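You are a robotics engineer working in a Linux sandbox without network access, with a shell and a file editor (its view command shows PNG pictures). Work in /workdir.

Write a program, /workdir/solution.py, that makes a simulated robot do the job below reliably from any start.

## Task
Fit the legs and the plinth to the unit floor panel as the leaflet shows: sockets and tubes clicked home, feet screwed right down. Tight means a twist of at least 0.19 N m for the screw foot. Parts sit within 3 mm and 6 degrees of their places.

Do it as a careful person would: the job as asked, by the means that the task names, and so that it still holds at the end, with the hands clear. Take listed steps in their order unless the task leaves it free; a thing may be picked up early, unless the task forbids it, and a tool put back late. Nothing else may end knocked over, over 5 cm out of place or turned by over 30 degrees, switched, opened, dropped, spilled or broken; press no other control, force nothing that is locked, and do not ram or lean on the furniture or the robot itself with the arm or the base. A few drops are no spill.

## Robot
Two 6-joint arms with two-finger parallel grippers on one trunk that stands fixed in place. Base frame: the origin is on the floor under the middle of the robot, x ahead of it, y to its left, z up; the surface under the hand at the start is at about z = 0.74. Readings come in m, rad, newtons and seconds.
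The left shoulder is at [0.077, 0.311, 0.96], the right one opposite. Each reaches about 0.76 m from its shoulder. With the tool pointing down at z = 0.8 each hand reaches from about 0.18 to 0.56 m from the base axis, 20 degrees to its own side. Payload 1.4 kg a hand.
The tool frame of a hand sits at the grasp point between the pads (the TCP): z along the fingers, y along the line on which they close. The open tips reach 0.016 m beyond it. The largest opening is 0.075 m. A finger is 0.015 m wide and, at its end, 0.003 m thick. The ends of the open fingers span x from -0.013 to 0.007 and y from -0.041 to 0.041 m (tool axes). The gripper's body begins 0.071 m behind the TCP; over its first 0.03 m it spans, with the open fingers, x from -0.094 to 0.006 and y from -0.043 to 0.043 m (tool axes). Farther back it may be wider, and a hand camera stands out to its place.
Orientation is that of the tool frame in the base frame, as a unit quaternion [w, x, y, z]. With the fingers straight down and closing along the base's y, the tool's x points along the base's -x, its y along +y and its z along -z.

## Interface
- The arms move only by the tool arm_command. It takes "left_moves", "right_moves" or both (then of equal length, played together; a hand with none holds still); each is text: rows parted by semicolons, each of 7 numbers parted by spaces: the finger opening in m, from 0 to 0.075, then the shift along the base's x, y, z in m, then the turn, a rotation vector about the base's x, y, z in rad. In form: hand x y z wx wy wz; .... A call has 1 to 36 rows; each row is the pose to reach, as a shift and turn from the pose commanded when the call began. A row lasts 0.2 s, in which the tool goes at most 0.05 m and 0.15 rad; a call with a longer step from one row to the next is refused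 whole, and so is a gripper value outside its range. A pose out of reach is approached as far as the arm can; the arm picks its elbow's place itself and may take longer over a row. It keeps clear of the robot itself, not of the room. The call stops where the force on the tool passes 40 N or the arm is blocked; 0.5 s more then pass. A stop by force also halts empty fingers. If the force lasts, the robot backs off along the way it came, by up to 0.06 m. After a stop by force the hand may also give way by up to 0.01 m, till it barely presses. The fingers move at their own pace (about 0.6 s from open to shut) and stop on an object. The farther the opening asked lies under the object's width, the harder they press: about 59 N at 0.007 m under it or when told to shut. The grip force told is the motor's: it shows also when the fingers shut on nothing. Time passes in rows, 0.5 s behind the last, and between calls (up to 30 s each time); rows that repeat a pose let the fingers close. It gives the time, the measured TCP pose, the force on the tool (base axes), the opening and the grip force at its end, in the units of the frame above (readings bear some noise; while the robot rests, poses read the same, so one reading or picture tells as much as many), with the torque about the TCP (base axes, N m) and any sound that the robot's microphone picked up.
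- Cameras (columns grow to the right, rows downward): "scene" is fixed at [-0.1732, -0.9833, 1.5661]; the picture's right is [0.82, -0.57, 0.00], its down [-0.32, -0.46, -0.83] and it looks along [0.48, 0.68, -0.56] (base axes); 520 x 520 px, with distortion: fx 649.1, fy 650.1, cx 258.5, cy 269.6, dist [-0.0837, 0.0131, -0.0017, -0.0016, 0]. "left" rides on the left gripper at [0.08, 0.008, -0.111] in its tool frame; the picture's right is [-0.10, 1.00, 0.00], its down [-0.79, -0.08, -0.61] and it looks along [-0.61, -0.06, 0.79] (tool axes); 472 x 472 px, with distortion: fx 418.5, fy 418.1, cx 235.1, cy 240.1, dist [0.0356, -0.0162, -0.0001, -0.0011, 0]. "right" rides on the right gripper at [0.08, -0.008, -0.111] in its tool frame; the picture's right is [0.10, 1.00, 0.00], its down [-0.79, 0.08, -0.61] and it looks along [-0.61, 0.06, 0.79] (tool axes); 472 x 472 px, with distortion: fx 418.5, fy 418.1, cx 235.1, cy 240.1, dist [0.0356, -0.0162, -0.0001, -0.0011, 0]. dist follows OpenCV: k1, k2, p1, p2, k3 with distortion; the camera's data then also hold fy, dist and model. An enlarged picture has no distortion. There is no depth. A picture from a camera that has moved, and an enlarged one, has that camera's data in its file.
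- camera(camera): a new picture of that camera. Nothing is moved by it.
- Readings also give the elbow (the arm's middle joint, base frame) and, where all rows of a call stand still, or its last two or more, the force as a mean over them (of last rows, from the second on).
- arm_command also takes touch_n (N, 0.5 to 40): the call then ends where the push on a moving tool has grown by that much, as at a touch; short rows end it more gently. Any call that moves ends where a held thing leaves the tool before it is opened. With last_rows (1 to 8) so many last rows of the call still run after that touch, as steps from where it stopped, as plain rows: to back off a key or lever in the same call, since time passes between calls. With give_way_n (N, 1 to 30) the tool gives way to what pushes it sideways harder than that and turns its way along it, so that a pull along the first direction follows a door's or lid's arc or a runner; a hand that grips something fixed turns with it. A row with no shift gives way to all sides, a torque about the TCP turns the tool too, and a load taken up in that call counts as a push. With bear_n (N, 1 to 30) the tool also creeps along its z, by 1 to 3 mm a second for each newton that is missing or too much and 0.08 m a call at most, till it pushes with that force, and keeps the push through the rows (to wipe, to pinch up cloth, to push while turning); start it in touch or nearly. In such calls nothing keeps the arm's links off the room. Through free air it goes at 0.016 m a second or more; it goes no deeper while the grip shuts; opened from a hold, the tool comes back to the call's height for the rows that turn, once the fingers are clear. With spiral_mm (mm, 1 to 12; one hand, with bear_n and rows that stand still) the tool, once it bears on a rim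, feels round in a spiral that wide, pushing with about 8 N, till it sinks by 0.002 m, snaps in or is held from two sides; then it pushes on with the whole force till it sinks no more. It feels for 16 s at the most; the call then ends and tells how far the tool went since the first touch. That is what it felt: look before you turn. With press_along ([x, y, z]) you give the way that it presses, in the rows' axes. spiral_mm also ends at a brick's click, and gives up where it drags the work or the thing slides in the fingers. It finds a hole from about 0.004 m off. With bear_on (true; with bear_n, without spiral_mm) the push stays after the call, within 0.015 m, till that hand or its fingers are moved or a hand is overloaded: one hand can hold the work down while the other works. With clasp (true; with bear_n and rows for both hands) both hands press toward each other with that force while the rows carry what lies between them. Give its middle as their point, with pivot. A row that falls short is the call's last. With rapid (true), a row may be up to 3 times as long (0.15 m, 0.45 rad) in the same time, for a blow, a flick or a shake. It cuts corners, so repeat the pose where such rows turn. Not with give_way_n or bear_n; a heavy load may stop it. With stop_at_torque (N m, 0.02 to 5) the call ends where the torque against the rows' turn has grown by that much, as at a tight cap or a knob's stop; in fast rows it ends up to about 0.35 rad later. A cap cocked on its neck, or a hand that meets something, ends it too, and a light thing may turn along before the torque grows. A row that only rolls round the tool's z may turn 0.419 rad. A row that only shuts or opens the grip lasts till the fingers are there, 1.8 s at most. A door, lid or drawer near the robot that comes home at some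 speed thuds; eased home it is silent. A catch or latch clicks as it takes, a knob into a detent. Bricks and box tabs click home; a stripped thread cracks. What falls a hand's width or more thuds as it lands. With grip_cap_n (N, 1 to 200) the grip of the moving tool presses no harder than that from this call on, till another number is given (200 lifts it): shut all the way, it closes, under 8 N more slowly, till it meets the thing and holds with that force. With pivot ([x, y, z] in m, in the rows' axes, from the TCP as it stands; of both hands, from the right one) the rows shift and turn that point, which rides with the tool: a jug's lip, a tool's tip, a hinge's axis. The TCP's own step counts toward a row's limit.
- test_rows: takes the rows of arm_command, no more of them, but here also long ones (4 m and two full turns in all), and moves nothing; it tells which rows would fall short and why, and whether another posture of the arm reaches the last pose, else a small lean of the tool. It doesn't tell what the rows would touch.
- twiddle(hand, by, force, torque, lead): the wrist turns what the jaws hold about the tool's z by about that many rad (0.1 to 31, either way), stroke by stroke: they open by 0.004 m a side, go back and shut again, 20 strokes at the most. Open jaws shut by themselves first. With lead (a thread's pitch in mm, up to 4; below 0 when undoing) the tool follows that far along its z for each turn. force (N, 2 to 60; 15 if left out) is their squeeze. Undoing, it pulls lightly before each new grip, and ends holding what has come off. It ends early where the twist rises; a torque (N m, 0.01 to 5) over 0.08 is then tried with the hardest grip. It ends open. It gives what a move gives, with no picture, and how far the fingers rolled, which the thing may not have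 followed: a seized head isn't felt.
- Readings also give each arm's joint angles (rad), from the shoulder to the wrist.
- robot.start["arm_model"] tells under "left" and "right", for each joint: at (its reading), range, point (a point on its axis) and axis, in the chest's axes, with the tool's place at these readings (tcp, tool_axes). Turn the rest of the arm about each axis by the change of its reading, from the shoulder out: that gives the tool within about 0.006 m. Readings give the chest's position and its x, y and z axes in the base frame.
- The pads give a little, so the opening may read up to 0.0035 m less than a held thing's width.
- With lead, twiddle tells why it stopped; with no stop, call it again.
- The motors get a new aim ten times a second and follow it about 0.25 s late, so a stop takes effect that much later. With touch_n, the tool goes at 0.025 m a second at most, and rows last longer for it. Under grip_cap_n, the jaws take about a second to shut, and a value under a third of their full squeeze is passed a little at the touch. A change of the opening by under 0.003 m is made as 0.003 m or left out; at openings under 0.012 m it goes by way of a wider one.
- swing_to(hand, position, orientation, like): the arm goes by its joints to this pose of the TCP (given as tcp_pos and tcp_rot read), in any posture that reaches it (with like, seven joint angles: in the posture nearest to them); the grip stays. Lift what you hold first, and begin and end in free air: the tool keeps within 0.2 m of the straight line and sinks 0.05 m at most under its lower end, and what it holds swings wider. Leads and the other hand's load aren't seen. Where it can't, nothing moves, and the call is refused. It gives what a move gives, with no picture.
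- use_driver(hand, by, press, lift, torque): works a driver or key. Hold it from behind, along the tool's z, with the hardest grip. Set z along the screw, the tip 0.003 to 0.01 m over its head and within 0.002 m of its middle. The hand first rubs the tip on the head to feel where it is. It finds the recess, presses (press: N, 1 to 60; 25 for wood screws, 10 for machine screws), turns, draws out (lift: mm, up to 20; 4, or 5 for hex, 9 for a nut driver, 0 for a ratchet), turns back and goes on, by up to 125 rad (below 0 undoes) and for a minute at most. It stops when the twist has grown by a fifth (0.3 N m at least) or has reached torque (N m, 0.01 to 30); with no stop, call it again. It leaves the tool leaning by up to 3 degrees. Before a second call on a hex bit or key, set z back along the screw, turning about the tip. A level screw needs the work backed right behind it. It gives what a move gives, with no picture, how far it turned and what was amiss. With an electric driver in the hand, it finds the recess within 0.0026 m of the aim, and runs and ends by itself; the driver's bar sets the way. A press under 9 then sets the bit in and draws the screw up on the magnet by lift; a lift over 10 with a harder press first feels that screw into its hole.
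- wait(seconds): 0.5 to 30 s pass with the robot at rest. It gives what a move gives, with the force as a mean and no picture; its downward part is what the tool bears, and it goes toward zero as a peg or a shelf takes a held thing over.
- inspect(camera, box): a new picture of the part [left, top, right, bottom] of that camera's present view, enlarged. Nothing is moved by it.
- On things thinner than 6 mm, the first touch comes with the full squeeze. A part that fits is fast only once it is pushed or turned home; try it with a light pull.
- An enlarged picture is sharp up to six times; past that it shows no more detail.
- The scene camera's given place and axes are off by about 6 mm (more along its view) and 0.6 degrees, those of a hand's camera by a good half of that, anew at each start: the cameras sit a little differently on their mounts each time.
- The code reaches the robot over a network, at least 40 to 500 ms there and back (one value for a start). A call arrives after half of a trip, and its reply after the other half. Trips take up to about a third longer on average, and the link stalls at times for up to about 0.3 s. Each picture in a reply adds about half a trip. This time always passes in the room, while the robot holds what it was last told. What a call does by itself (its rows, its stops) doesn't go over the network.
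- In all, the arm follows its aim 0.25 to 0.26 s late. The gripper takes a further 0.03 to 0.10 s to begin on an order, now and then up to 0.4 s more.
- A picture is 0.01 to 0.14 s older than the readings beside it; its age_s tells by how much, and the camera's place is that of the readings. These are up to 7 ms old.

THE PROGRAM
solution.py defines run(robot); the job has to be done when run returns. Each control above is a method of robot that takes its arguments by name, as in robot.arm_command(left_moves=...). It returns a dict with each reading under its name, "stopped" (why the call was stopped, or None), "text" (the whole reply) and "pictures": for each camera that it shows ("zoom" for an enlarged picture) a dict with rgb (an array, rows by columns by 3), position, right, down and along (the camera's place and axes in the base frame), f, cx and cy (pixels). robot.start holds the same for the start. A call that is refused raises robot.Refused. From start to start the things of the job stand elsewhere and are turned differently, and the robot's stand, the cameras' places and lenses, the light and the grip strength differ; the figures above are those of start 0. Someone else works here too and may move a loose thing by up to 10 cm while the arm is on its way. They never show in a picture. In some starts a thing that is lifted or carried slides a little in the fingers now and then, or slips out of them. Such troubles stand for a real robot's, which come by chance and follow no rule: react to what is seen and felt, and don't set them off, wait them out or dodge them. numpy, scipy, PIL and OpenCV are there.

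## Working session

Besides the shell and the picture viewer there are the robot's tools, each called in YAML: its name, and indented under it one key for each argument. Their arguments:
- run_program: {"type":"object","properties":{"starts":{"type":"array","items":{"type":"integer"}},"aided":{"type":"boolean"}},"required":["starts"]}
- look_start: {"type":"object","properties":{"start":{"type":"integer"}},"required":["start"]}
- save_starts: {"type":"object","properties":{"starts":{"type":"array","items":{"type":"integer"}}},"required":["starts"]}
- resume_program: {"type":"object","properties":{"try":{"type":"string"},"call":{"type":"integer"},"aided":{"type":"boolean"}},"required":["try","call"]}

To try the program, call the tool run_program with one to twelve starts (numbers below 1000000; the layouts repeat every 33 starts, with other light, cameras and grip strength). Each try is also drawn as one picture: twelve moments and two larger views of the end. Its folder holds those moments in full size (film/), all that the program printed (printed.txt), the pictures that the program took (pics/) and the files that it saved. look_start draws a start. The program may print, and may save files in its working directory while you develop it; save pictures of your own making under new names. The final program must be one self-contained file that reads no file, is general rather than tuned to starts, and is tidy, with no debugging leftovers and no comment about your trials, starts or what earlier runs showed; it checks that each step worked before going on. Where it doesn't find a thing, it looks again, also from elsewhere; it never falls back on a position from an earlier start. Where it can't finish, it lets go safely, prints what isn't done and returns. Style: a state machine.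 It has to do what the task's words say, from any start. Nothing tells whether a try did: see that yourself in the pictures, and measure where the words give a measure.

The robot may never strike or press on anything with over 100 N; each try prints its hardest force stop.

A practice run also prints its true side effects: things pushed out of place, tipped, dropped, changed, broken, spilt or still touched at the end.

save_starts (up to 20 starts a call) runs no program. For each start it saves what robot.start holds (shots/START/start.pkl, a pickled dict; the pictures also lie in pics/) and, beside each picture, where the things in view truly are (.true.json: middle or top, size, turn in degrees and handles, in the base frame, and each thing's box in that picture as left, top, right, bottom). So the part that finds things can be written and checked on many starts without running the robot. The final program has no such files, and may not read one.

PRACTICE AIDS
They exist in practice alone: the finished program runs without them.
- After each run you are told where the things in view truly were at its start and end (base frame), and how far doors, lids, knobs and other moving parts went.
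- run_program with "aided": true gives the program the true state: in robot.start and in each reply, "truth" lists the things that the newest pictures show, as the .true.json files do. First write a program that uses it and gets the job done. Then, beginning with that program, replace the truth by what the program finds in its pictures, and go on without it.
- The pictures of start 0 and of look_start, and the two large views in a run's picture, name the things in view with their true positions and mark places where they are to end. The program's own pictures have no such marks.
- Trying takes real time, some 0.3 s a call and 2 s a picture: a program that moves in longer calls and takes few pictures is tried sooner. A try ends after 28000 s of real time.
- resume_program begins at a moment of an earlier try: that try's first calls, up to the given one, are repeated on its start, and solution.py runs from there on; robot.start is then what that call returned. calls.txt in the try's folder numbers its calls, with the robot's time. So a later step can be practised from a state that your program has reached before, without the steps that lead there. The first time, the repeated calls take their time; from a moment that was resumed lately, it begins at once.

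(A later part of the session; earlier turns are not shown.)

```bash
cd /workdir && cat src/50_planner.py src/55_grips.py src/60_rig.py
```

```text
# ---------------------------------------------------------------- keeping clear

def hand_balls():
    """Balls that cover the shut fingers, the gripper and its camera: centres, radii, and the side each opens to."""
    back, across = grid([0, 0.08, 0.17, 0.28, 0.42, 0.58, 0.76, 0.93], [0, 0.5, 1])
    radius = 0.0018 + 0.007 * back
    finger = np.c_[0.006 - radius - across * (0.018 + 0.054 * back - 2 * radius), radius, 0.0142 - 0.085 * back, radius]
    finger = np.vstack([finger, finger[back > 0.4] + np.outer(back[back > 0.4], (0, 0.01, 0, 0))])
    x, y = grid([-0.08, -0.056, -0.032, -0.008], [-0.031, 0, 0.031])
    rest = np.vstack([np.c_[x, y, np.full(12, -0.086), np.full(12, 0.022)], (-0.044, 0, -0.125, 0.04),
                      (-0.044, 0, -0.165, 0.04), (0.092, 0, -0.126, 0.027), (0.055, 0, -0.132, 0.012), (0.02, 0, -0.138, 0.012)])
    balls = np.vstack([finger, finger * (1, -1, 1, 1), rest])
    return balls[:, :3], balls[:, 3], np.repeat([1, -1, 0], [len(finger), len(finger), len(rest)])


BALLS, RADII, JAW_SIDES = hand_balls()


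def arm_balls(links):
    """Centres of balls along the wrist and forearm."""
    elbow, joint, wrist = (origin(links[k]) for k in (2, 3, 4))
    motor = wrist + 0.06 * axis_of(links[3], "z")
    return np.stack([motor, joint, (2 * joint + elbow) / 3, (joint + 2 * elbow) / 3, elbow], -2)


def room_around(points, radii, things):
    """The least distance of each set of balls from the table and the things."""
    least = np.minimum((points[..., 2] - radii).min(-1) - TABLE, 0.05)
    for thing in things:
        near = norm(points - thing.middle) - radii < thing.kind.radius + least[..., None]
        if near.any():
            local = place(inverse(thing.pose), points[near])
            gaps = np.full(near.shape, np.inf)
            gaps[near] = np.min([piece.distance(local) for piece in thing.kind.pieces], 0)
            least = np.minimum(least, (gaps - radii).min(-1))
    return least


def clearance(arm, joints, things, opening=None, load=None):
    """How far the arm, and the load (a thing in the tool's frame), keep from everything; 0.05 at most."""
    links = arm.links(joints)
    opening = np.asarray(arm.span if opening is None else opening)
    points = [place(links[-1], BALLS + opening[..., None, None] * np.outer(JAW_SIDES, (0, 0.5, 0))), arm_balls(links)]
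    if load:
        points.append(place(links[-1] @ load.pose, load.kind.skin))
    points = np.concatenate(points, -2)
    return room_around(points, np.pad(np.append(RADII, [0.05] * 5), (0, points.shape[-2] - len(RADII) - 5)), things)


def arm_as_thing(arm):
    links = arm.links(arm.joints)
    centres = np.vstack([place(links[-1], np.array([(-0.02, 0, -0.04), (-0.04, 0, -0.13), (0.07, 0, -0.12)])),
                         arm_balls(links)]) * 1000
    return Thing(Kind("other arm", None, [Drum(65, z - 65, z + 65, x, y) for x, y, z in centres]), shift())


def joint_line(arm, corners, step=0.04):
    """Joint angles along straight pieces between the corners, without the first."""
    path = []
    for start, end in zip(corners[:-1], corners[1:]):
        tools = arm.forward(np.linspace(start, end, 6))
        steps = between(tools[:-1], tools[1:])
        count = int(5 * max(norm(steps[:, :3]).max(), 0.33 * norm(steps[:, 3:]).max()) / step) + 1
        path.append(np.linspace(start, end, count + 1)[1:])
    return np.vstack(path)


def route(arm, goal, things, margin=0.018):
    """A path of joint angles to the goal that keeps clear of the things, or None."""
    start = arm.joints
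    ends = clearance(arm, np.array([start, goal]), things, load=arm.load)
    places = origin(arm.forward(np.array([start, goal])))

    def is_clear(corners):
        path = joint_line(arm, corners, 0.012)
        away = norm(origin(arm.forward(path))[:, None] - places)
        needed = np.minimum(margin, (ends - 0.002 + 0.15 * away).min(1))
        return np.all(clearance(arm, path, things, load=arm.load) > needed)

    def raised(joints, by):
        """The hand that much higher, drawn in and tilted as far as it takes."""
        tool, outward = arm.forward(joints), spin("z", joints[0])
        for inward, tilt in sorted(itertools.product((0, 0.03, 0.07, 0.14), np.arange(0, 0.9, 0.15)),
                                   key=lambda pair: pair[0] + pair[1] / 4):
            twist = np.r_[by * UP - inward * axis_of(outward, "x"), -tilt * axis_of(outward, "y")]
            found, room = arm.solve(twisted(tool, twist, origin(tool)))
            if room > 0.02:
                return found
        return joints

    if is_clear([start, goal]):
        return joint_line(arm, [start, goal])
    rises = (0, 0.04, 0.08, 0.13, 0.19, 0.26)
    tops = [[raised(end, by) if by else end for by in rises] for end in (start, goal)]
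    for i, j in sorted(itertools.product(range(len(rises)), repeat=2), key=sum)[1:]:
        if is_clear([start, tops[0][i], tops[1][j], goal]):
            return joint_line(arm, [start, tops[0][i], tops[1][j], goal])
    for _ in range(60):
        i, j = CHANCE.integers(0, 4, 2)
        via = np.clip((tops[0][4] + tops[1][4]) / 2 + CHANCE.normal(0, 0.35, 6), LOWEST + 0.15, HIGHEST - 0.15)
        if is_clear([start, tops[0][i], via, tops[1][j], goal]):
            return joint_line(arm, [start, tops[0][i], via, tops[1][j], goal])
    return None


def viewpoints(arm, points, distances, things, count=1500, pixel=(0.0, -0.15), margin=0.03):
    """Free postures, drawn by lot, whose hand camera looks at one of the points."""
    aims = np.atleast_2d(points)[CHANCE.integers(0, len(np.atleast_2d(points)), count)]
    bearing = np.arctan2(aims[:, 1] - arm.base[1], aims[:, 0] - arm.base[0])
    tools = (pointing(bearing + CHANCE.uniform(-0.9, 0.9, count), CHANCE.uniform(-0.5, 0.7, count))
             @ spin("z", CHANCE.uniform(-1.3, 1.3, count)))
    cameras = tools @ arm.mount
    sights = cameras[:, :3, :3] @ np.append(pixel, 1)
    tools = moved(tools, aims - sights * CHANCE.uniform(*distances, (count, 1)) - origin(cameras))
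    joints, room = arm.solve(tools)
    joints = joints[room > 0.08]
    return joints[clearance(arm, joints, things, load=arm.load) > margin]
# ---------------------------------------------------------------- grips, and the moves that bring a part to its seat

PAD = np.array([-0.003, 0.0, 0.008])
YAWS = spin("z", np.arange(0, 360, 10) * DEG)
LIFT = 0.02
HOVER = 0.008
FUSSY = 5.0


def across(heights, tilts, width):
    """Grips that close across a thing's axis at these heights, and the thing's width at each."""
    heights, tilts = np.broadcast_arrays(heights, tilts)
    return shift(z=heights) @ pointing(0, tilts * DEG) @ shift(*-PAD), np.full(len(tilts), width)


def grips_on(kind):
    """Tool poses in a thing's frame (turns about its axis by styles); for each style the thing's width there, and the
    style in which it is held once the fingers have shut."""
    gentle, steep, under = np.arange(-40, 61, 5), np.arange(70, 121, 10), np.arange(130, 231, 10)
    raised = 0.003 * np.minimum(np.abs(gentle) / 25, 1)
    if kind is SOCKET:
        families = [across(0.0225 + raised, gentle, 0.042), across(0.016, np.r_[steep, -steep, -50, -60], 0.042),
                    across(0.004, under, 0.056)]
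    elif kind is TUBE:
        families = [across(*grid([0.025, 0.05, 0.075], np.arange(0, 360, 10)), 0.032)]
    elif kind is CLIP:
        families = [across(0.0115 + raised, gentle, 0.042)]
    else:
        tilts, rolls = grid([64, 70, 90], [-90, 90])
        by_the_rim = (shift(-0.027, 0, np.where(tilts < 90, 0.041, 0.033)) @ pointing(0, tilts * DEG)
                      @ spin("z", rolls * DEG) @ shift(0.003, 0, np.where(tilts < 90, -0.003, -0.007)))
        families = [across(0.032, np.r_[gentle, steep, -steep, -50, -60], 0.055), across(0.028, under, 0.055),
                    (by_the_rim, np.full(6, 0.013))]
    poses, widths = (np.concatenate(column) for column in zip(*families))
    held = np.arange(len(widths))
    if kind is FOOT:
        held[-6:] = np.tile(held[-2:], 3)
    return YAWS[:, None] @ poses, widths, held


GRIPS = {kind: grips_on(kind) for kind in SEATS}


def opening_for(width):
    return np.clip(width + 0.022, 0.05, OPEN)


def way_out(tools, rise):
    """The tool poses straight above (behind, if one finger is under the thing), and farther out, to look from."""
    back = UP - axis_of(tools, "z")
    risen = moved(tools, rise * np.where(np.abs(tools[..., 2, 1:2]) > 0.85, back - UP, UP))
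    return risen, moved(risen, 0.04 * back / np.maximum(norm(back), 0.1)[..., None])


def effort(arm, tools, rise, things, openings, fussy=1.0):
    """How awkward it is to work at the tool poses and to come and go; infinite where it can't be done."""
    costs = np.full(tools.shape[:-2], np.inf)
    able = (arm.solve(tools)[1] > 0.03) & (tools[..., 2, 2] < 0)
    tools, openings = tools[able], np.broadcast_to(openings, able.shape)[able]
    joints, room = arm.solve(np.array([tools, *way_out(tools, rise)]))
    room, gap = room.min(0), clearance(arm, joints, things, openings).min(0)
    cost = (fussy * (lean_of(tools @ spin("x", np.pi)) ** 2 + 3 * tools[:, 2, 1] ** 2) + 0.1 * norm(joints[0, :, 4:]) ** 2
            + 0.03 / np.maximum(room, 0.01) + 2 * np.maximum(1 - gap / 0.008, 0) ** 2)
    costs[able] = np.where((room > 0.03) & (gap > 0.001), cost, np.inf)
    return costs


class Station:
    """A pose at which a part is taken or left, with the effort of each grip (arms by turns by styles)."""

    def __init__(self, arms, part, things, final=False):
        self.pose, self.final = part.pose, final
        rise, fussy = (SEATS[part.kind][1] + HOVER, FUSSY) if final else (LIFT, 1.0)
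        grips, widths, held = GRIPS[part.kind]
        self.taking = np.array([effort(arm, part.pose @ grips, rise, things + [part], opening_for(widths), fussy)
                                for arm in arms])
        self.leaving = self.taking if part.kind is CLIP else self.taking.min(1, keepdims=True)[..., held]


class Move:
    """The easiest way to bring a part from one station to another in one grip."""

    def __init__(self, arms, part, start, end):
        costs = start.taking + end.leaving
        hand, turn, style = np.unravel_index(np.argmin(costs), costs.shape)
        grips, widths, held = GRIPS[part.kind]
        self.grip, self.hold, self.width = grips[turn, style], grips[turn, held[style]], widths[style]
        self.cost, self.arm, self.part, self.goal, self.final = costs.min(), arms[hand], part, end.pose, end.final


def free_spots(arms, panel, things):
    """A few places on the panel and on the table where there is room to leave a part."""
    x, y = grid(np.arange(-0.14, 0.2, 0.02), np.arange(-0.6, 0.61, 0.02))
    spots = np.c_[x + panel[0, 3], y + panel[1, 3], np.full(len(x), TABLE)]
    inward = np.min(PANEL.pieces[0].half[:2] - np.abs(place(inverse(panel), spots)[:, :2]), 1)
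    spots[inward > 0.055, 2] = panel[2, 3]
    room = np.full(len(spots), 0.09)
    for thing in things:
        heights = (0.005, 0.03) if thing.kind is not PANEL else (0.012,)
        gaps = np.min([piece.distance(place(inverse(thing.pose), spots + height * UP))
                       for piece in thing.kind.pieces for height in heights], 0)
        room = np.minimum(room, np.where((thing.kind is PANEL) & (inward > 0.055), 1, gaps))
    room[norm(spots[:, None] - place(panel, HOLES)).min(1) < 0.045] = 0
    wishes = [(0.4, 0.0)] + [arm.base[:2] + (out, 0) for arm in arms for out in (0.3, 0.48)]
    best = {int(np.argmax(np.where(room > 0.04, 4 * room - norm(spots[:, :2] - wish), -9))) for wish in wishes}
    return [spots[k] for k in sorted(best) if room[k] > 0.04]


def rests_at(kind, spots, tilts):
    """Poses in which a part may be left at the spots."""
    return [kind.resting(*spot, turn * DEG, tilt * DEG) for spot in spots for tilt in tilts
            for turn in (range(0, 360, 60) if kind is CLIP or tilt % 180 else [0])]


def plan_move(arms, parts, seat, panel, things):
    """The first move of the easiest way to bring one of the parts to the seat, by way of rests where need be."""
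    kind = parts[0].kind
    goal = Station(arms, Thing(kind, seat), things, final=True)
    starts = [Station(arms, part, [thing for thing in things if thing is not part]) for part in parts]
    stations, onward, ways = [goal], [0.0], []
    spots = free_spots(arms, panel, things)
    for tilts, enough in (((), 0.0), ((0,), 1.8), (kind.rests[1:-1] or kind.rests[1:], 4.0)):
        if ways and ways[0][0] < goal.leaving.min() + enough:
            break
        stations += [Station(arms, Thing(kind, pose), things) for pose in rests_at(kind, spots, tilts)]
        steps = np.array([[np.min(start.taking + end.leaving) + 0.7 for end in stations] for start in stations])
        onward = np.append(0, np.full(len(stations) - 1, np.inf))
        for _ in range(3):
            onward = np.minimum(onward, (steps + onward).min(1))
        moves = [(Move(arms, part, start, end), rest) for part, start in zip(parts, starts) for end, rest in zip(stations, onward)]
        ways = sorted(((move.cost + rest, move) for move, rest in moves if move.cost + rest < np.inf), key=lambda way: way[0])
    if not ways:
        raise Setback(f"no {kind.name} can be brought to its seat")
    return ways[0][1]
# ---------------------------------------------------------------- moving and looking

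class Rig:
    """Both arms with their cameras, and what is known of the things around them."""

    def __init__(self, robot):
        self.robot = robot
        self.arms = [Arm(name, robot.start) for name in ("right", "left")]
        self.casts = {"right": 0.3, "left": 0.3, "scene": 0.3}
        self.frames = {name: picture["rgb"].shape[:2] for name, picture in robot.start["pictures"].items()}
        self.latest = {}
        self.panel, self.clicks = None, 0
        self.things = [Thing(PLATFORM, shift())]

    def other(self, arm):
        return self.arms[1 - self.arms.index(arm)]

    def obstacles(self, *left_out):
        return [thing for thing in self.things if thing not in left_out]

    def loose(self, kind):
        return [thing for thing in self.things if thing.kind is kind and thing.seat is None]

    def fitted(self, kind=None, hole=None):
        return [thing for thing in self.things if thing.seat and kind in (None, thing.kind) and hole in (None, thing.seat[1])]

    def seat(self, kind, hole):
        return self.panel.pose @ (PLINTH_SEAT if kind is PLINTH else shift(*HOLES[hole] + SEATS[kind][0] * UP))

    def place_panel(self, pose):
        """Takes a new pose of the panel, and with it of all that is fitted to it."""
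        change = pose @ inverse(self.panel.pose)
        for thing in [self.panel] + self.fitted():
            thing.pose = change @ thing.pose

    def resting(self, arm):
        return np.array([0.45 * arm.side, -0.2, 0.25, 1.35, 0, 0])

    def park(self, arm):
        if np.abs(arm.joints - self.resting(arm)).max() > 0.2:
            self.travel(arm, self.resting(arm), hold=0, alone=False)

    def move(self, paths, hold=2, **options):
        reply = drive(self.robot, paths, hold, **options)
        self.clicks += "snap" in reply["text"] or "click" in reply["text"]
        for arm in paths:
            if arm.load and arm.width < arm.held_width - 0.005:
                where, arm.load = origin(arm.tool), None
                raise Setback(f"a part slipped out of the {arm.name} hand", where)
        return reply

    def slide(self, arm, *tools, step=0.012, hold=2):
        """Goes straight from pose to pose."""
        path = np.vstack([glide(start, end, step) for start, end in zip((arm.tool,) + tools, tools)])
        return self.move({arm: arm.solve(path)[0]}, hold)

    def back_off(self, arm):
        """Draws the hand away from what it is close to."""
        arm.push = None
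        tools = way_out(arm.tool, LIFT)
        if clearance(arm, arm.joints, self.things, load=arm.load) < 0.015 and arm.solve(np.array(tools))[1].min() > 0:
            self.slide(arm, *tools)

    def set_jaws(self, openings, **options):
        for arm, opening in openings.items():
            arm.opening = opening
        reply = self.robot.arm_command(**{arm.name + "_moves": as_rows(arm.opening, np.zeros((1, 6))) for arm in openings},
                                       **options)
        for arm in openings:
            aim = arm.aim
            arm.note(reply)
            arm.lag = (aim - arm.read) / arm.band(arm.read)

    def travel(self, arm, goal, hold=2, alone=True):
        """Goes to the joint angles through free air."""
        if alone:
            self.park(self.other(arm))
        for _ in range(3):
            path = route(arm, goal, self.things + [arm_as_thing(self.other(arm))])
            if path is None:
                raise Setback(f"no free way for the {arm.name} arm")
            if not self.move({arm: path}, hold)["stopped"]:
                return
        raise Setback(f"the {arm.name} arm was stopped on its way")

    def settle(self, arm, tool, within=0.0007):
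        """Nudges the arm until the tool is at the pose."""
        for _ in range(3):
            miss = between(arm.tool, tool)
            if norm(miss[:3]) < within and norm(miss[3:]) < 12 * within:
                break
            self.move({arm: arm.solve(tool)[0]})

    def look(self, arm=None, box=None):
        """A picture by the arm's camera, or by the scene camera."""
        name = arm.name if arm else "scene"
        rows, columns = self.frames[name]
        reply = self.robot.inspect(camera=name, box=box or [0, 0, columns, rows])
        self.latest[name] = View(reply["pictures"]["zoom"], arm, self.casts[name])
        return self.latest[name]

    def tour(self, arm, postures):
        """A picture from each posture, nearest first."""
        postures, views = list(postures), []
        while postures:
            goal = postures.pop(int(np.argmin([norm(joints - arm.joints) for joints in postures])))
            self.travel(arm, goal)
            views.append(self.look(arm))
        return views

    def peer(self, arm, points, distances):
        """A picture from a free posture that shows as many of the points as can be."""
        things = self.things + [arm_as_thing(self.other(arm))]
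        postures = viewpoints(arm, points, distances, things, 4000, margin=0.015)[:150]
        solid = [thing for thing in self.things if thing.kind.tone in ("black", "navy")]
        merits = [self.latest[arm.name].would_show(arm.forward(joints) @ arm.mount, points, solid).mean()
                  - 0.02 * norm(joints - arm.joints) for joints in postures]
        if not merits:
            raise Setback(f"no place to look from for the {arm.name} hand")
        self.travel(arm, postures[np.argmax(merits)], alone=not self.other(arm).load)
        return self.look(arm)

    def sweep(self, arm):
        """Pictures of the table ahead of the arm, from heights that are safe whatever stands there."""
        postures = []
        for bearing, out in itertools.product((-40, -10, 20), (0.24, 0.4)):
            tools = (shift(*arm.base[:2], 0.955) @ spin("z", bearing * DEG * arm.side) @ shift(out)
                     @ pointing(0, np.arange(-0.4, 0.5, 0.05)))
            joints, room = arm.solve(tools)
            postures.append(joints[np.argmax(room > 0.08)])
        return self.tour(arm, postures)

    def cover(self, points, views, times, arms, worth=0.015, farthest=0.55):
        """More pictures, until each of the points has been seen from so many sides, or no picture is worth while."""
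        options = [(view.arm, None, view.pose, view) for view in views]
        for arm in arms:
            sample = self.latest[arm.name]
            near = points[norm(points - arm.base) < 0.85]
            postures = viewpoints(arm, near, (0.22, farthest - 0.05), self.things, margin=0.015)[:250] if len(near) else []
            options += [(arm, joints, arm.forward(joints) @ arm.mount, sample) for joints in postures]
        rays = np.array([points - origin(pose) for _, _, pose, _ in options])
        solid = [thing for thing in self.things if thing.kind in (PLINTH, TUBE)]
        seen = np.array([sample.would_show(pose, points, solid) for _, _, pose, sample in options]) & (norm(rays) < farthest)
        rays, fresh, counts, chosen = rays / norm(rays)[..., None], seen.copy(), np.zeros(len(points)), []
        for turn in range(len(views) + 20):
            gains = fresh @ np.maximum(times - counts, 0)
            best = turn if turn < len(views) else int(np.argmax(gains))
            if turn >= len(views):
                if gains[best] <= worth * len(points):
                    break
                chosen.append(options[best])
            counts += fresh[best]
            fresh &= ~(seen[best] & (np.sum(rays * rays[best], -1) > np.cos(15 * DEG)))
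        return [view for arm in arms for view in self.tour(arm, [joints for own, joints, _, _ in chosen if own is arm])]

    def find_panel(self, arms):
        """Takes the panel's pose afresh from wide views."""
        half, views = PANEL.pieces[0].half[:2], []
        table = Map(0.004, TABLE + 0.018, origin(self.panel.pose), (0.33, 0.33))
        for around, times in ((0.0, 1), (0.1, 2)):
            points = np.column_stack(grid(*np.linspace(-half - around, half + around, 6).T, [0]))
            views += self.cover(place(self.panel.pose, points), views, times, arms, 0.08)
            rough = table.match(table.wood(views), half, heading(self.panel.pose) + np.arange(-40, 41, 2) * DEG)[1]
            rough = moved(rough, table.height * UP)
            legs = [Thing(part.kind, rough @ inverse(self.panel.pose) @ part.pose) for part in self.fitted()]
            found = Thing(PANEL, Fit(views, PANEL, rough, [0.01, 0.01, 0, 0, 0, 0.04], (16, 10, 6, 4, 3), legs).pose)
            say("  find_panel", len(views), (between(self.panel.pose, found.pose) * 1e3).round(1), round(agreement(found, views, legs), 2))  # dev
            for view in views: keep(f"wide{views.index(view)}", view, [found])  # dev
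            if agreement(found, views, legs) > 0.45:
                return self.place_panel(found.pose)
        raise Setback("the panel is not in sight")

    def balance(self, name, views):
        self.casts[name] = colour_cast(views)
        for view in views:
            view.cast = self.casts[name]
```

```bash
cd /workdir && cat src/65_calibration.py src/70_handling.py src/75_screwing.py
```

```text
# ---------------------------------------------------------------- calibration on the panel

def varied(postures, count):
    """So many of the postures, as unlike each other as can be."""
    scaled = postures / (postures.std(0) + 1e-6)
    chosen = [int(np.argmin(norm(scaled - scaled.mean(0))))]
    while len(chosen) < min(count, len(postures)):
        chosen.append(int(np.argmax(norm(scaled[:, None] - scaled[chosen]).min(1))))
    return postures[chosen]


def sight_panel(view, panel, reaches):
    """The panel's pose as one view shows it."""
    return Fit([view], PANEL, panel, [0.015] * 3 + [0.05] * 3, reaches, pivot=origin(view.pose))


def rough_panel(view, panel):
    """The panel's pose in a view whose camera may point several degrees amiss."""
    light, warmth = view.tones(view.rgb[::4, ::4])
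    evidence = np.clip((warmth - 0.22) * 8, -1, 1) * (light > 0.35) * (view.hidden()[::4, ::4] == 0)
    best = (-np.inf, panel)
    for roll in np.array([-5, 0, 5]) * DEG:
        rolled = twisted(panel, np.r_[0, 0, 0, roll * axis_of(view.pose, "z")], origin(view.pose))
        stencil = view.silhouette([Thing(PANEL, rolled)])[::4, ::4].astype(np.float32)
        scores = cv2.matchTemplate(np.pad(evidence, 18).astype(np.float32), stencil, cv2.TM_CCORR)
        down, right = (np.array(np.unravel_index(np.argmax(scores), scores.shape)) - 18) * 4 / view.focal
        turn = right * axis_of(view.pose, "y") - down * axis_of(view.pose, "x")
        best = max(best, (scores.max(), twisted(rolled, np.r_[0, 0, 0, turn], origin(view.pose))), key=lambda b: b[0])
    return best[1]


def adjust(arms, sightings, panel):
    """Sets the arms' offsets, sag and camera mounts so that all sightings agree on one panel, and returns its pose."""
    spread = np.concatenate([[0.03] * 2 + [0.1]] + [np.r_[np.array([2, 2, 2, 2, 2, 2.5]) * DEG, [0.004] * 3,
                             [0.3 * DEG] * 3, np.array([0.03, 0.15, 0.3, 0.6]) * DEG]] * len(arms))
    usual_flex = np.array([0.05, 0.05, 1.0, 0.7]) * DEG
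    noise = np.diag([0.001] * 3 + [0.003] * 3) ** 2
    batches = []
    for arm in arms:
        own = [(view, fit) for view, fit in sightings if view.arm is arm]
        whiten = [np.linalg.cholesky(np.linalg.inv(np.linalg.inv(fit.information + np.eye(6)) + noise)).T for _, fit in own]
        batches.append((np.array([view.read for view, _ in own]), np.array([view.lag for view, _ in own]),
                        np.array([inverse(fit.pose) @ view.pose for view, fit in own]), np.array(whiten)))

    def apply(values):
        values = values * spread
        for arm, own in zip(arms, values[3:].reshape(len(arms), -1)):
            arm.offset, arm.flex[1:5] = own[:6], usual_flex + own[12:]
            arm.mount = twisted(arm.given_mount, own[6:12], origin(arm.given_mount))
        return twisted(panel, np.r_[values[:2], 0, 0, 0, values[2]], origin(panel))

    def misfits(values):
        pose = apply(values)
        return [np.einsum("kij,kj->ki", whiten, between(pose @ seen, arm.forward(arm.true(read, lag)) @ arm.mount))
                for arm, (read, lag, seen, whiten) in zip(arms, batches)]

    values, trust = np.zeros(len(spread)), np.ones(len(sightings))
    for _ in range(4):
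        values = least_squares(lambda v: np.r_[(np.vstack(misfits(v)) * trust[:, None]).ravel(), v], values, max_nfev=4).x
        errors = norm(np.vstack(misfits(values)))
        trust = 1 / np.hypot(1, errors / max(4.0, np.median(errors)))**2
    return apply(values), errors


def calibrate(arms, views, panel):
    """Calibrates the arms on views of the panel. Returns its pose and the views that agree with it."""
    sightings = []
    for view in views:
        rough = rough_panel(view, panel)
        sightings.append([sight_panel(view, rough @ spin("z", turn), (24, 16, 10, 8, 5, 3, 2)) for turn in (0, np.pi)])
    way = int(np.argmax(np.sum([[fit.matched for fit in pair] for pair in sightings], 0)))
    panel, fits = panel @ spin("z", way * np.pi), [pair[way] for pair in sightings]
    for _ in range(2):
        good = [(view, fit) for view, fit in zip(views, fits) if fit.matched > 60 and fit.share > 0.45]
        if min(sum(view.arm is arm for view, _ in good) for arm in arms) < 5:
            raise Setback("the panel was seen too seldom")
        panel, errors = adjust(arms, good, panel)
        for view in views:
            view.aim()
        fits = [sight_panel(view, panel, (10, 6, 3, 2)) for view in views]
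    return panel, errors
# ---------------------------------------------------------------- taking, leaving and seating a part

def relocate(rig, view, part):
    """Takes the part's pose from a close view."""
    others = in_front(rig.obstacles(part), view, part.middle)
    fit = best_fit(view, part.kind, part.pose, freedom(part, 0.004), others)
    say("  relocate", part.kind.name, (between(part.pose, fit.pose) * 1e3).round(0), fit.matched, round(fit.share, 2))  # dev
    keep("relocate", view, [Thing(part.kind, fit.pose)])  # dev
    if fit.share < 0.5:
        raise Setback(f"the {part.kind.name} is not where it was", part.middle)
    part.pose = fit.pose


def sight_load(rig, arm):
    """Takes a picture, and from it how the load sits in the fingers."""
    view, load = rig.look(arm), arm.load
    others = [thing for thing in rig.things if thing.kind.tone == load.kind.tone]
    start = view.tool @ load.pose
    fit = best_fit(view, load.kind, start, [0.002] * 3 + [0.02] * 3, others, origin(view.tool))
    say("  in hand", (between(start, fit.pose) * 1e3).round(1), fit.matched, round(fit.share, 2))  # dev
    keep("hand", view, [Thing(load.kind, fit.pose)])  # dev
    if fit.share > 0.3:
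        load.pose = inverse(view.tool) @ fit.pose
    return view


def take(rig, move):
    """Picks the part up. Returns False, with the part left alone, if a close look shows a tube to lie the other way."""
    arm, part = move.arm, move.part
    arm.opening = opening_for(move.width)
    rig.travel(arm, arm.solve(way_out(part.pose @ move.grip, LIFT)[1])[0])
    view = rig.look(arm)
    relocate(rig, view, part)
    if part.kind is TUBE and tell_ends(part, [view], rig.obstacles(part)):
        return False
    tool = part.pose @ move.grip
    rig.slide(arm, way_out(tool, LIFT)[0], tool)
    rig.settle(arm, tool, 0.002)
    arm.push = np.zeros(6)
    rig.set_jaws({arm: 0.0})
    say("  shut", round(arm.width, 4), (between(arm.tool, tool) * 1e3).round(1), arm.force)  # dev
    if not move.width - 0.005 < arm.width < move.width + 0.004:
        let_go(rig, arm, opening_for(move.width), LIFT)
        raise Setback(f"the {part.kind.name} was missed", part.middle)
    held = inverse(arm.tool) @ tool @ inverse(move.hold)
    held[1, 3] = inverse(move.hold)[1, 3]
    rig.things.remove(part)
    arm.load, arm.held_width, part.pose = part, arm.width, held
    risen, out = way_out(arm.tool, LIFT + 0.005)
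    rig.slide(arm, risen, hold=0)
    arm.push = None
    rig.slide(arm, out)
    sight_load(rig, arm)
    return True


def let_go(rig, arm, opening, rise):
    """Opens the fingers and draws the hand clear."""
    arm.load = None
    rig.set_jaws({arm: opening})
    arm.push = None
    rig.slide(arm, *way_out(arm.tool, rise))


def best_tool(rig, arm, pose, rise, fussy):
    """The easiest tool pose that puts the load at the pose, or at any turn of it about its axis if it is round."""
    tools = pose @ YAWS[:1 if arm.load.kind is CLIP else None] @ inverse(arm.load.pose)
    costs = effort(arm, tools, rise, rig.things, opening_for(arm.held_width), fussy)
    if costs.min() == np.inf:
        raise Setback(f"the {arm.load.kind.name} sits badly in the fingers")
    return tools[np.argmin(costs)]


def set_down(rig, arm, rest):
    """Leaves the load at a pose in which it rests."""
    tool, part = best_tool(rig, arm, rest, LIFT, 1.0), arm.load
    rest = tool @ part.pose
    rig.travel(arm, arm.solve(way_out(tool, LIFT)[1])[0])
    sight_load(rig, arm)
    tool = rest @ inverse(part.pose)
    rig.slide(arm, moved(tool, LIFT * UP), moved(tool, 0.008 * UP), hold=0)
    arm.push = np.zeros(6)
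    rig.slide(arm, moved(tool, -0.003 * UP), step=0.004)
    say("  down", (between(tool, arm.tool) * 1e3).round(1), arm.force)  # dev
    part.pose = moved(rest, (origin(arm.tool @ part.pose) - origin(rest)) * (1, 1, 0))
    rig.things.append(part)
    let_go(rig, arm, opening_for(arm.held_width), LIFT)


def put_aside(rig, arm):
    """Leaves the load wherever and however that is easiest."""
    kind = arm.load.kind
    rests = np.array(rests_at(kind, free_spots(rig.arms, rig.panel.pose, rig.things), kind.rests)).reshape(-1, 1, 4, 4)
    costs = effort(arm, rests @ YAWS @ inverse(arm.load.pose), LIFT, rig.things, opening_for(arm.held_width))
    if not np.isfinite(costs).any():
        raise Setback(f"no place for the {kind.name}")
    set_down(rig, arm, (rests @ YAWS).reshape(-1, 4, 4)[np.argmin(costs)])


class Search:
    """Where a hole may be, given where it is expected (centre) and the places at which a pin did not go in."""

    def __init__(self, spread=0.0022, capture=0.0016):
        self.places = np.stack(np.meshgrid(*[np.arange(-22, 23) * 0.0005] * 2, indexing="ij"), -1)
        self.spared = np.ones(self.places.shape[:2])
        self.spread, self.capture = spread, capture
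        self.centre = self.drift = self.wish = np.zeros(2)

    def aim(self):
        """Where to send the pin next, allowing for how it has strayed so far."""
        odds = self.spared * (np.exp(-0.5 * (norm(self.places - self.centre) / self.spread) ** 2) + 0.01)
        self.wish = self.places.reshape(-1, 2)[np.argmax(cv2.GaussianBlur(odds, (0, 0), 3))]
        return self.wish - self.drift

    def missed(self, at):
        self.spared *= 1 - 0.9 * np.exp(-(norm(self.places - at) / self.capture) ** 4)
        self.drift = self.drift + 0.3 * (at - self.wish)


def sight_seat(rig, arm, hole):
    """Looks at the load and at what it is to go into. Returns the seat as this camera sees it."""
    kind = arm.load.kind
    view = sight_load(rig, arm)
    load = Thing(kind, view.tool @ arm.load.pose)
    fit = best_fit(view, PANEL, rig.panel.pose, [0.003, 0.003, 0.001, 0.001, 0.001, 0.008], [load] + rig.fitted(),
                   origin(rig.seat(SOCKET, hole)))
    say("  panel", (between(rig.panel.pose, fit.pose) * 1e3).round(1), fit.matched, round(fit.share, 2), (fit.doubt[:3] * 1e3).round(1))  # dev
    keep("panel", view, [Thing(PANEL, fit.pose)])  # dev
    seen = fit.share > 0.45 and fit.matched > 20
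    if seen:
        rig.place_panel(fit.pose)
    seat = rig.seat(kind, hole)
    if kind is not SOCKET:
        base = rig.fitted(SOCKET if kind is TUBE else TUBE, hole)[0]
        fit = best_fit(view, base.kind, base.pose, [0.003, 0.003, 0.0007, 0.002, 0.002, 0],
                       [load] + [thing for thing in rig.fitted() if thing.seat[1] != hole])
        say("  base", (between(base.pose, fit.pose) * 1e3).round(1), fit.matched, round(fit.share, 2), (fit.doubt[:3] * 1e3).round(1))  # dev
        keep("base", view, [Thing(base.kind, fit.pose)])  # dev
        if fit.share > 0.3:
            mouth = shift(z=0.1 * (kind is not TUBE))
            seat, seen = moved(seat, origin(fit.pose @ mouth) - origin(base.pose @ mouth)), True
    if not seen:
        raise Setback("the panel is not where it was")
    return seat


def approach(rig, arm, hole):
    """Brings the load to where its camera sees the seat. Returns the tool pose with the load home."""
    kind, rise = arm.load.kind, SEATS[arm.load.kind][1] + HOVER
    seat = rig.seat(kind, hole)
    tool = best_tool(rig, arm, seat, rise, FUSSY)
    turn = inverse(seat) @ tool @ arm.load.pose
    mouth = place(moved(seat, SEATS[kind][1] * UP) @ YAWS[::3], np.array([[0.009 if kind is SOCKET else 0.02, 0, 0]]))[:, 0]
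    toward = axis_of(tool, "x") * (1, 1, 0) / norm(axis_of(tool, "x")[:2])
    options = []
    for back, up in itertools.product((0, 0.02, 0.04, 0.06), (0.012, 0.03)):
        hover = moved(tool, (rise + up) * UP + back * toward)
        joints, room = arm.solve(hover)
        if room > 0.02 and clearance(arm, joints, rig.things, load=arm.load) > 0.008:
            shown = rig.latest[arm.name].would_show(hover @ arm.mount, mouth, [Thing(kind, hover @ arm.load.pose)])
            options.append((shown.mean() - 5 * (back + up), hover))
    hover = max(options, key=lambda option: option[0])[1] if options else way_out(tool, rise)[1]
    say("  approach tilt", round(lean_of(tool @ spin("x", np.pi)) / DEG), (origin(hover) - origin(tool)).round(3))  # dev
    rig.travel(arm, arm.solve(hover)[0])
    return sight_seat(rig, arm, hole) @ turn @ inverse(arm.load.pose)


def feel_in(rig, arm, tool):
    """Dabs the load on the rim until it sinks in. Returns the tool pose with the load home.

    A rim that is felt higher than it was seen lies nearer along the camera's line of sight. A load that sinks only a
    little has slid down the rim toward the hole.
    """
    depth, search, rims = SEATS[arm.load.kind][1], Search(), [-0.002]
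    mouth = origin(tool @ arm.load.pose) + depth * UP
    sight = origin(arm.tool @ arm.mount) - mouth
    rig.slide(arm, moved(tool, (depth + HOVER + 0.01) * UP))
    for _ in range(12):
        aim = search.aim()
        rig.slide(arm, moved(tool, np.append(aim, depth + HOVER + max(*rims, 0))), step=0.01)
        arm.push = np.zeros(6)
        for reach in (0.007, 0.01, 0.012):
            rig.slide(arm, moved(tool, np.append(aim, depth + max(rims) - reach)), step=0.004)
            miss = origin(arm.tool @ arm.load.pose) - mouth
            say("  peck", (search.wish * 1e3).round(1), (miss[:2] * 1e3).round(1), "sunk", round(-miss[2] * 1e3, 1), arm.force)  # dev
            if miss[2] < max(rims) - 0.0045:
                return moved(tool, miss * (1, 1, 0))
            if miss[2] > max(rims) - 0.0015:
                break
            aim = miss[:2] + 0.0012 * (miss[:2] - aim) / (norm(miss[:2] - aim) + 0.0005)
        if miss[2] > max(rims) - 0.0015:
            rims.append(miss[2])
            search.centre = np.clip(np.median(rims[1:]), -0.005, 0.005) * sight[:2] / sight[2]
            search.missed(miss[:2])
        else:
            search.centre = aim
        rig.slide(arm, moved(tool, np.append(miss[:2], depth + HOVER + max(*rims, 0))), step=0.005)
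        arm.push = None
    raise Setback(f"the {arm.load.kind.name} did not go in")


def press(rig, arm, tool, force):
    """Pushes the load straight down."""
    arm.push = np.r_[-force * UP, np.cross(origin(tool @ arm.load.pose) - origin(tool), -force * UP)]
    rig.move({arm: arm.solve(tool)[0]})
    say("  press", force, ((origin(arm.tool @ arm.load.pose) - origin(tool @ arm.load.pose)) * 1e3).round(1), "lean", round(lean_of(arm.tool @ arm.load.pose) / DEG, 1), arm.force)  # dev


def insert(rig, arm, hole):
    """Brings the load to its seat and lets go of it there; a foot is left standing on its thread."""
    part, clicks = arm.load, rig.clicks
    kind, depth = part.kind, SEATS[part.kind][1]
    tool = feel_in(rig, arm, approach(rig, arm, hole))
    short = THREAD_LENGTH * (kind is FOOT)
    if kind in (CLIP, FOOT):
        rig.slide(arm, moved(tool, (short - 0.003) * UP), step=0.008)
        say("  lowered", (between(tool, arm.tool) * 1e3).round(1), arm.force)  # dev
        seated = arm.tool[2, 3] < tool[2, 3] + short + 0.004
    else:
        rig.slide(arm, tool, step=0.005)
        for force in (10, 16, 21, 25, 29, 33):
            if rig.clicks == clicks:
                press(rig, arm, tool, force)
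        press(rig, arm, tool, 0)
        seated = rig.clicks > clicks
    if not seated:
        rig.slide(arm, moved(tool, (depth + HOVER) * UP), step=0.008)
        raise Setback(f"the {kind.name} did not go home")
    seat = rig.seat(kind, hole)
    part.pose = moved(seat @ spin("z", heading(inverse(seat) @ arm.tool @ part.pose)), short * UP)
    part.seat, part.home = (kind, hole), kind is not FOOT
    rig.things.append(part)
    let_go(rig, arm, opening_for(arm.held_width), LIFT if kind is FOOT else depth + HOVER)
    verdict(rig, arm, part)  # dev
# ---------------------------------------------------------------- screwing a foot down

TIGHT = 0.19
WRIST_FRICTION = 0.17


def plan_strokes(rig, foot):
    """The arm, the grip and the number of steps of YAWS by which it can turn the foot clockwise from there."""
    grips, widths, _ = GRIPS[FOOT]
    styles = np.flatnonzero((widths > 0.05) & (lean_of(grips[0] @ spin("x", np.pi)) < 46 * DEG))
    able = Station(rig.arms, foot, rig.obstacles(foot)).taking[..., styles] < 2.0
    runs = np.cumprod([np.roll(able, k, 1) for k in range(20)], 0).sum(0) - 1
    merit = np.log(np.maximum(runs, 0.01)) - 2 * lean_of(grips[0, styles] @ spin("x", np.pi)) ** 2
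    hand, turn, style = np.unravel_index(np.argmax(merit), merit.shape)
    if runs[hand, turn, style] < 1:
        raise Setback("the foot cannot be reached for turning")
    return rig.arms[hand], grips[turn, styles[style]], runs[hand, turn, style] * 10 * DEG


def swivel(rig, arm, foot, grip, start, end, pace, **options):
    """Takes the hand round the foot's axis. Returns the angle reached, and whether the twist stopped it."""
    angles = np.linspace(start, end, int(abs(end - start) / pace) + 2)[1:]
    reply = rig.move({arm: arm.solve(foot.pose @ spin("z", angles) @ grip)[0]}, **options)
    if "crack" in reply["text"]:
        print("a thread cracked")
    reached = end + wrapped(heading(inverse(foot.pose) @ arm.tool @ inverse(grip)) - end)
    return reached, bool(reply["stopped"])


def try_twist(rig, arm, foot, grip, start):
    """Leans on the foot by small turns, for as long as it offers resistance. Returns the angle reached."""
    angle = start
    for ahead in np.arange(2, 20, 1.5):
        angle = swivel(rig, arm, foot, grip, angle, start - ahead * DEG, 2 * DEG)[0]
        foot.home = arm.torque[2] > WRIST_FRICTION + 1.5 * TIGHT
        say("  check", arm.torque, round(-angle / DEG, 1), foot.home)  # dev
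        if foot.home or ahead > 3 and arm.torque[2] < WRIST_FRICTION + 0.02:
            break
    return angle


def turn_on(rig, arm, foot, grip, stroke):
    """One stroke with the foot held, slow toward the end of the thread. Returns the angle reached."""
    free, angle = 2 * np.pi * (THREAD_LENGTH / THREAD_PITCH - 0.12) - foot.turned, 0.0
    while angle > 10 * DEG - stroke and not foot.home:
        fast = free + angle > 10 * DEG
        end, pace, limit = (min(stroke, free), 7 * DEG, 0.5) if fast else (min(stroke, 12 * DEG - angle), 2.5 * DEG, 0.25)
        before, (angle, stopped) = angle, swivel(rig, arm, foot, grip, angle, -end, pace, stop_at_torque=limit)
        say("  stroke", round(-angle / DEG), "of", round(foot.turned / DEG), stopped, arm.torque, ((origin(arm.tool @ inverse(grip)) - origin(foot.pose)) * 1e3).round(1))  # dev
        if stopped or arm.torque[2] > WRIST_FRICTION + 0.05:
            angle = try_twist(rig, arm, foot, grip, angle)
        if angle > before - DEG:
            break
    return angle


def screw_down(rig, foot):
    """Turns the foot stroke by stroke until it resists with more than the twist asked for. Returns the arm used."""
    arm, grip, stroke = plan_strokes(rig, foot)
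    say("  strokes", arm.name, round(stroke / DEG), "tilt", round(lean_of(grip @ spin("x", np.pi)) / DEG))  # dev
    arm.opening = OPEN
    rig.travel(arm, arm.solve(way_out(foot.pose @ grip, LIFT)[1])[0])
    view, tube = rig.look(arm), rig.fitted(TUBE, foot.seat[1])[0]
    fit = best_fit(view, FOOT, foot.pose, [0.003, 0.003, 0.0007, 0.002, 0.002, 0],
                   [thing for thing in rig.obstacles(foot, tube) if thing.kind.tone == "black"])
    say("  foot", (between(foot.pose, fit.pose) * 1e3).round(1), fit.matched, round(fit.share, 2))  # dev
    keep("foot", view, [Thing(FOOT, fit.pose)])  # dev
    if fit.share < 0.4:
        rig.things.remove(foot)
        raise Setback("the foot is not in its tube", tube.middle)
    rig.place_panel(moved(rig.panel.pose, (origin(fit.pose) - origin(foot.pose)) * (1, 1, 0)))
    rig.slide(arm, way_out(foot.pose @ grip, LIFT)[0], foot.pose @ grip)
    while not foot.home:
        rig.settle(arm, foot.pose @ grip, 0.0025)
        arm.push = np.zeros(6)
        rig.set_jaws({arm: 0.0})
        if abs(arm.width - 0.0535) > 0.004 or foot.turned > 4 * np.pi * THREAD_LENGTH / THREAD_PITCH:
            let_go(rig, arm, OPEN, LIFT)
            raise Setback("the foot does not screw down")
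        arm.push = np.r_[-3 * UP, np.cross(origin(foot.pose) - origin(arm.tool), -3 * UP)]
        angle = turn_on(rig, arm, foot, grip, stroke - 6 * DEG)
        foot.turned -= angle
        left = max(THREAD_LENGTH - THREAD_PITCH * foot.turned / (2 * np.pi), 0) * (not foot.home)
        foot.pose[2, 3] = rig.seat(*foot.seat)[2, 3] + left
        rig.set_jaws({arm: OPEN})
        arm.push = None
        if not foot.home:
            swivel(rig, arm, foot, grip, angle, 0.0, 7 * DEG)
    rig.slide(arm, *way_out(arm.tool, LIFT))
    return arm
```

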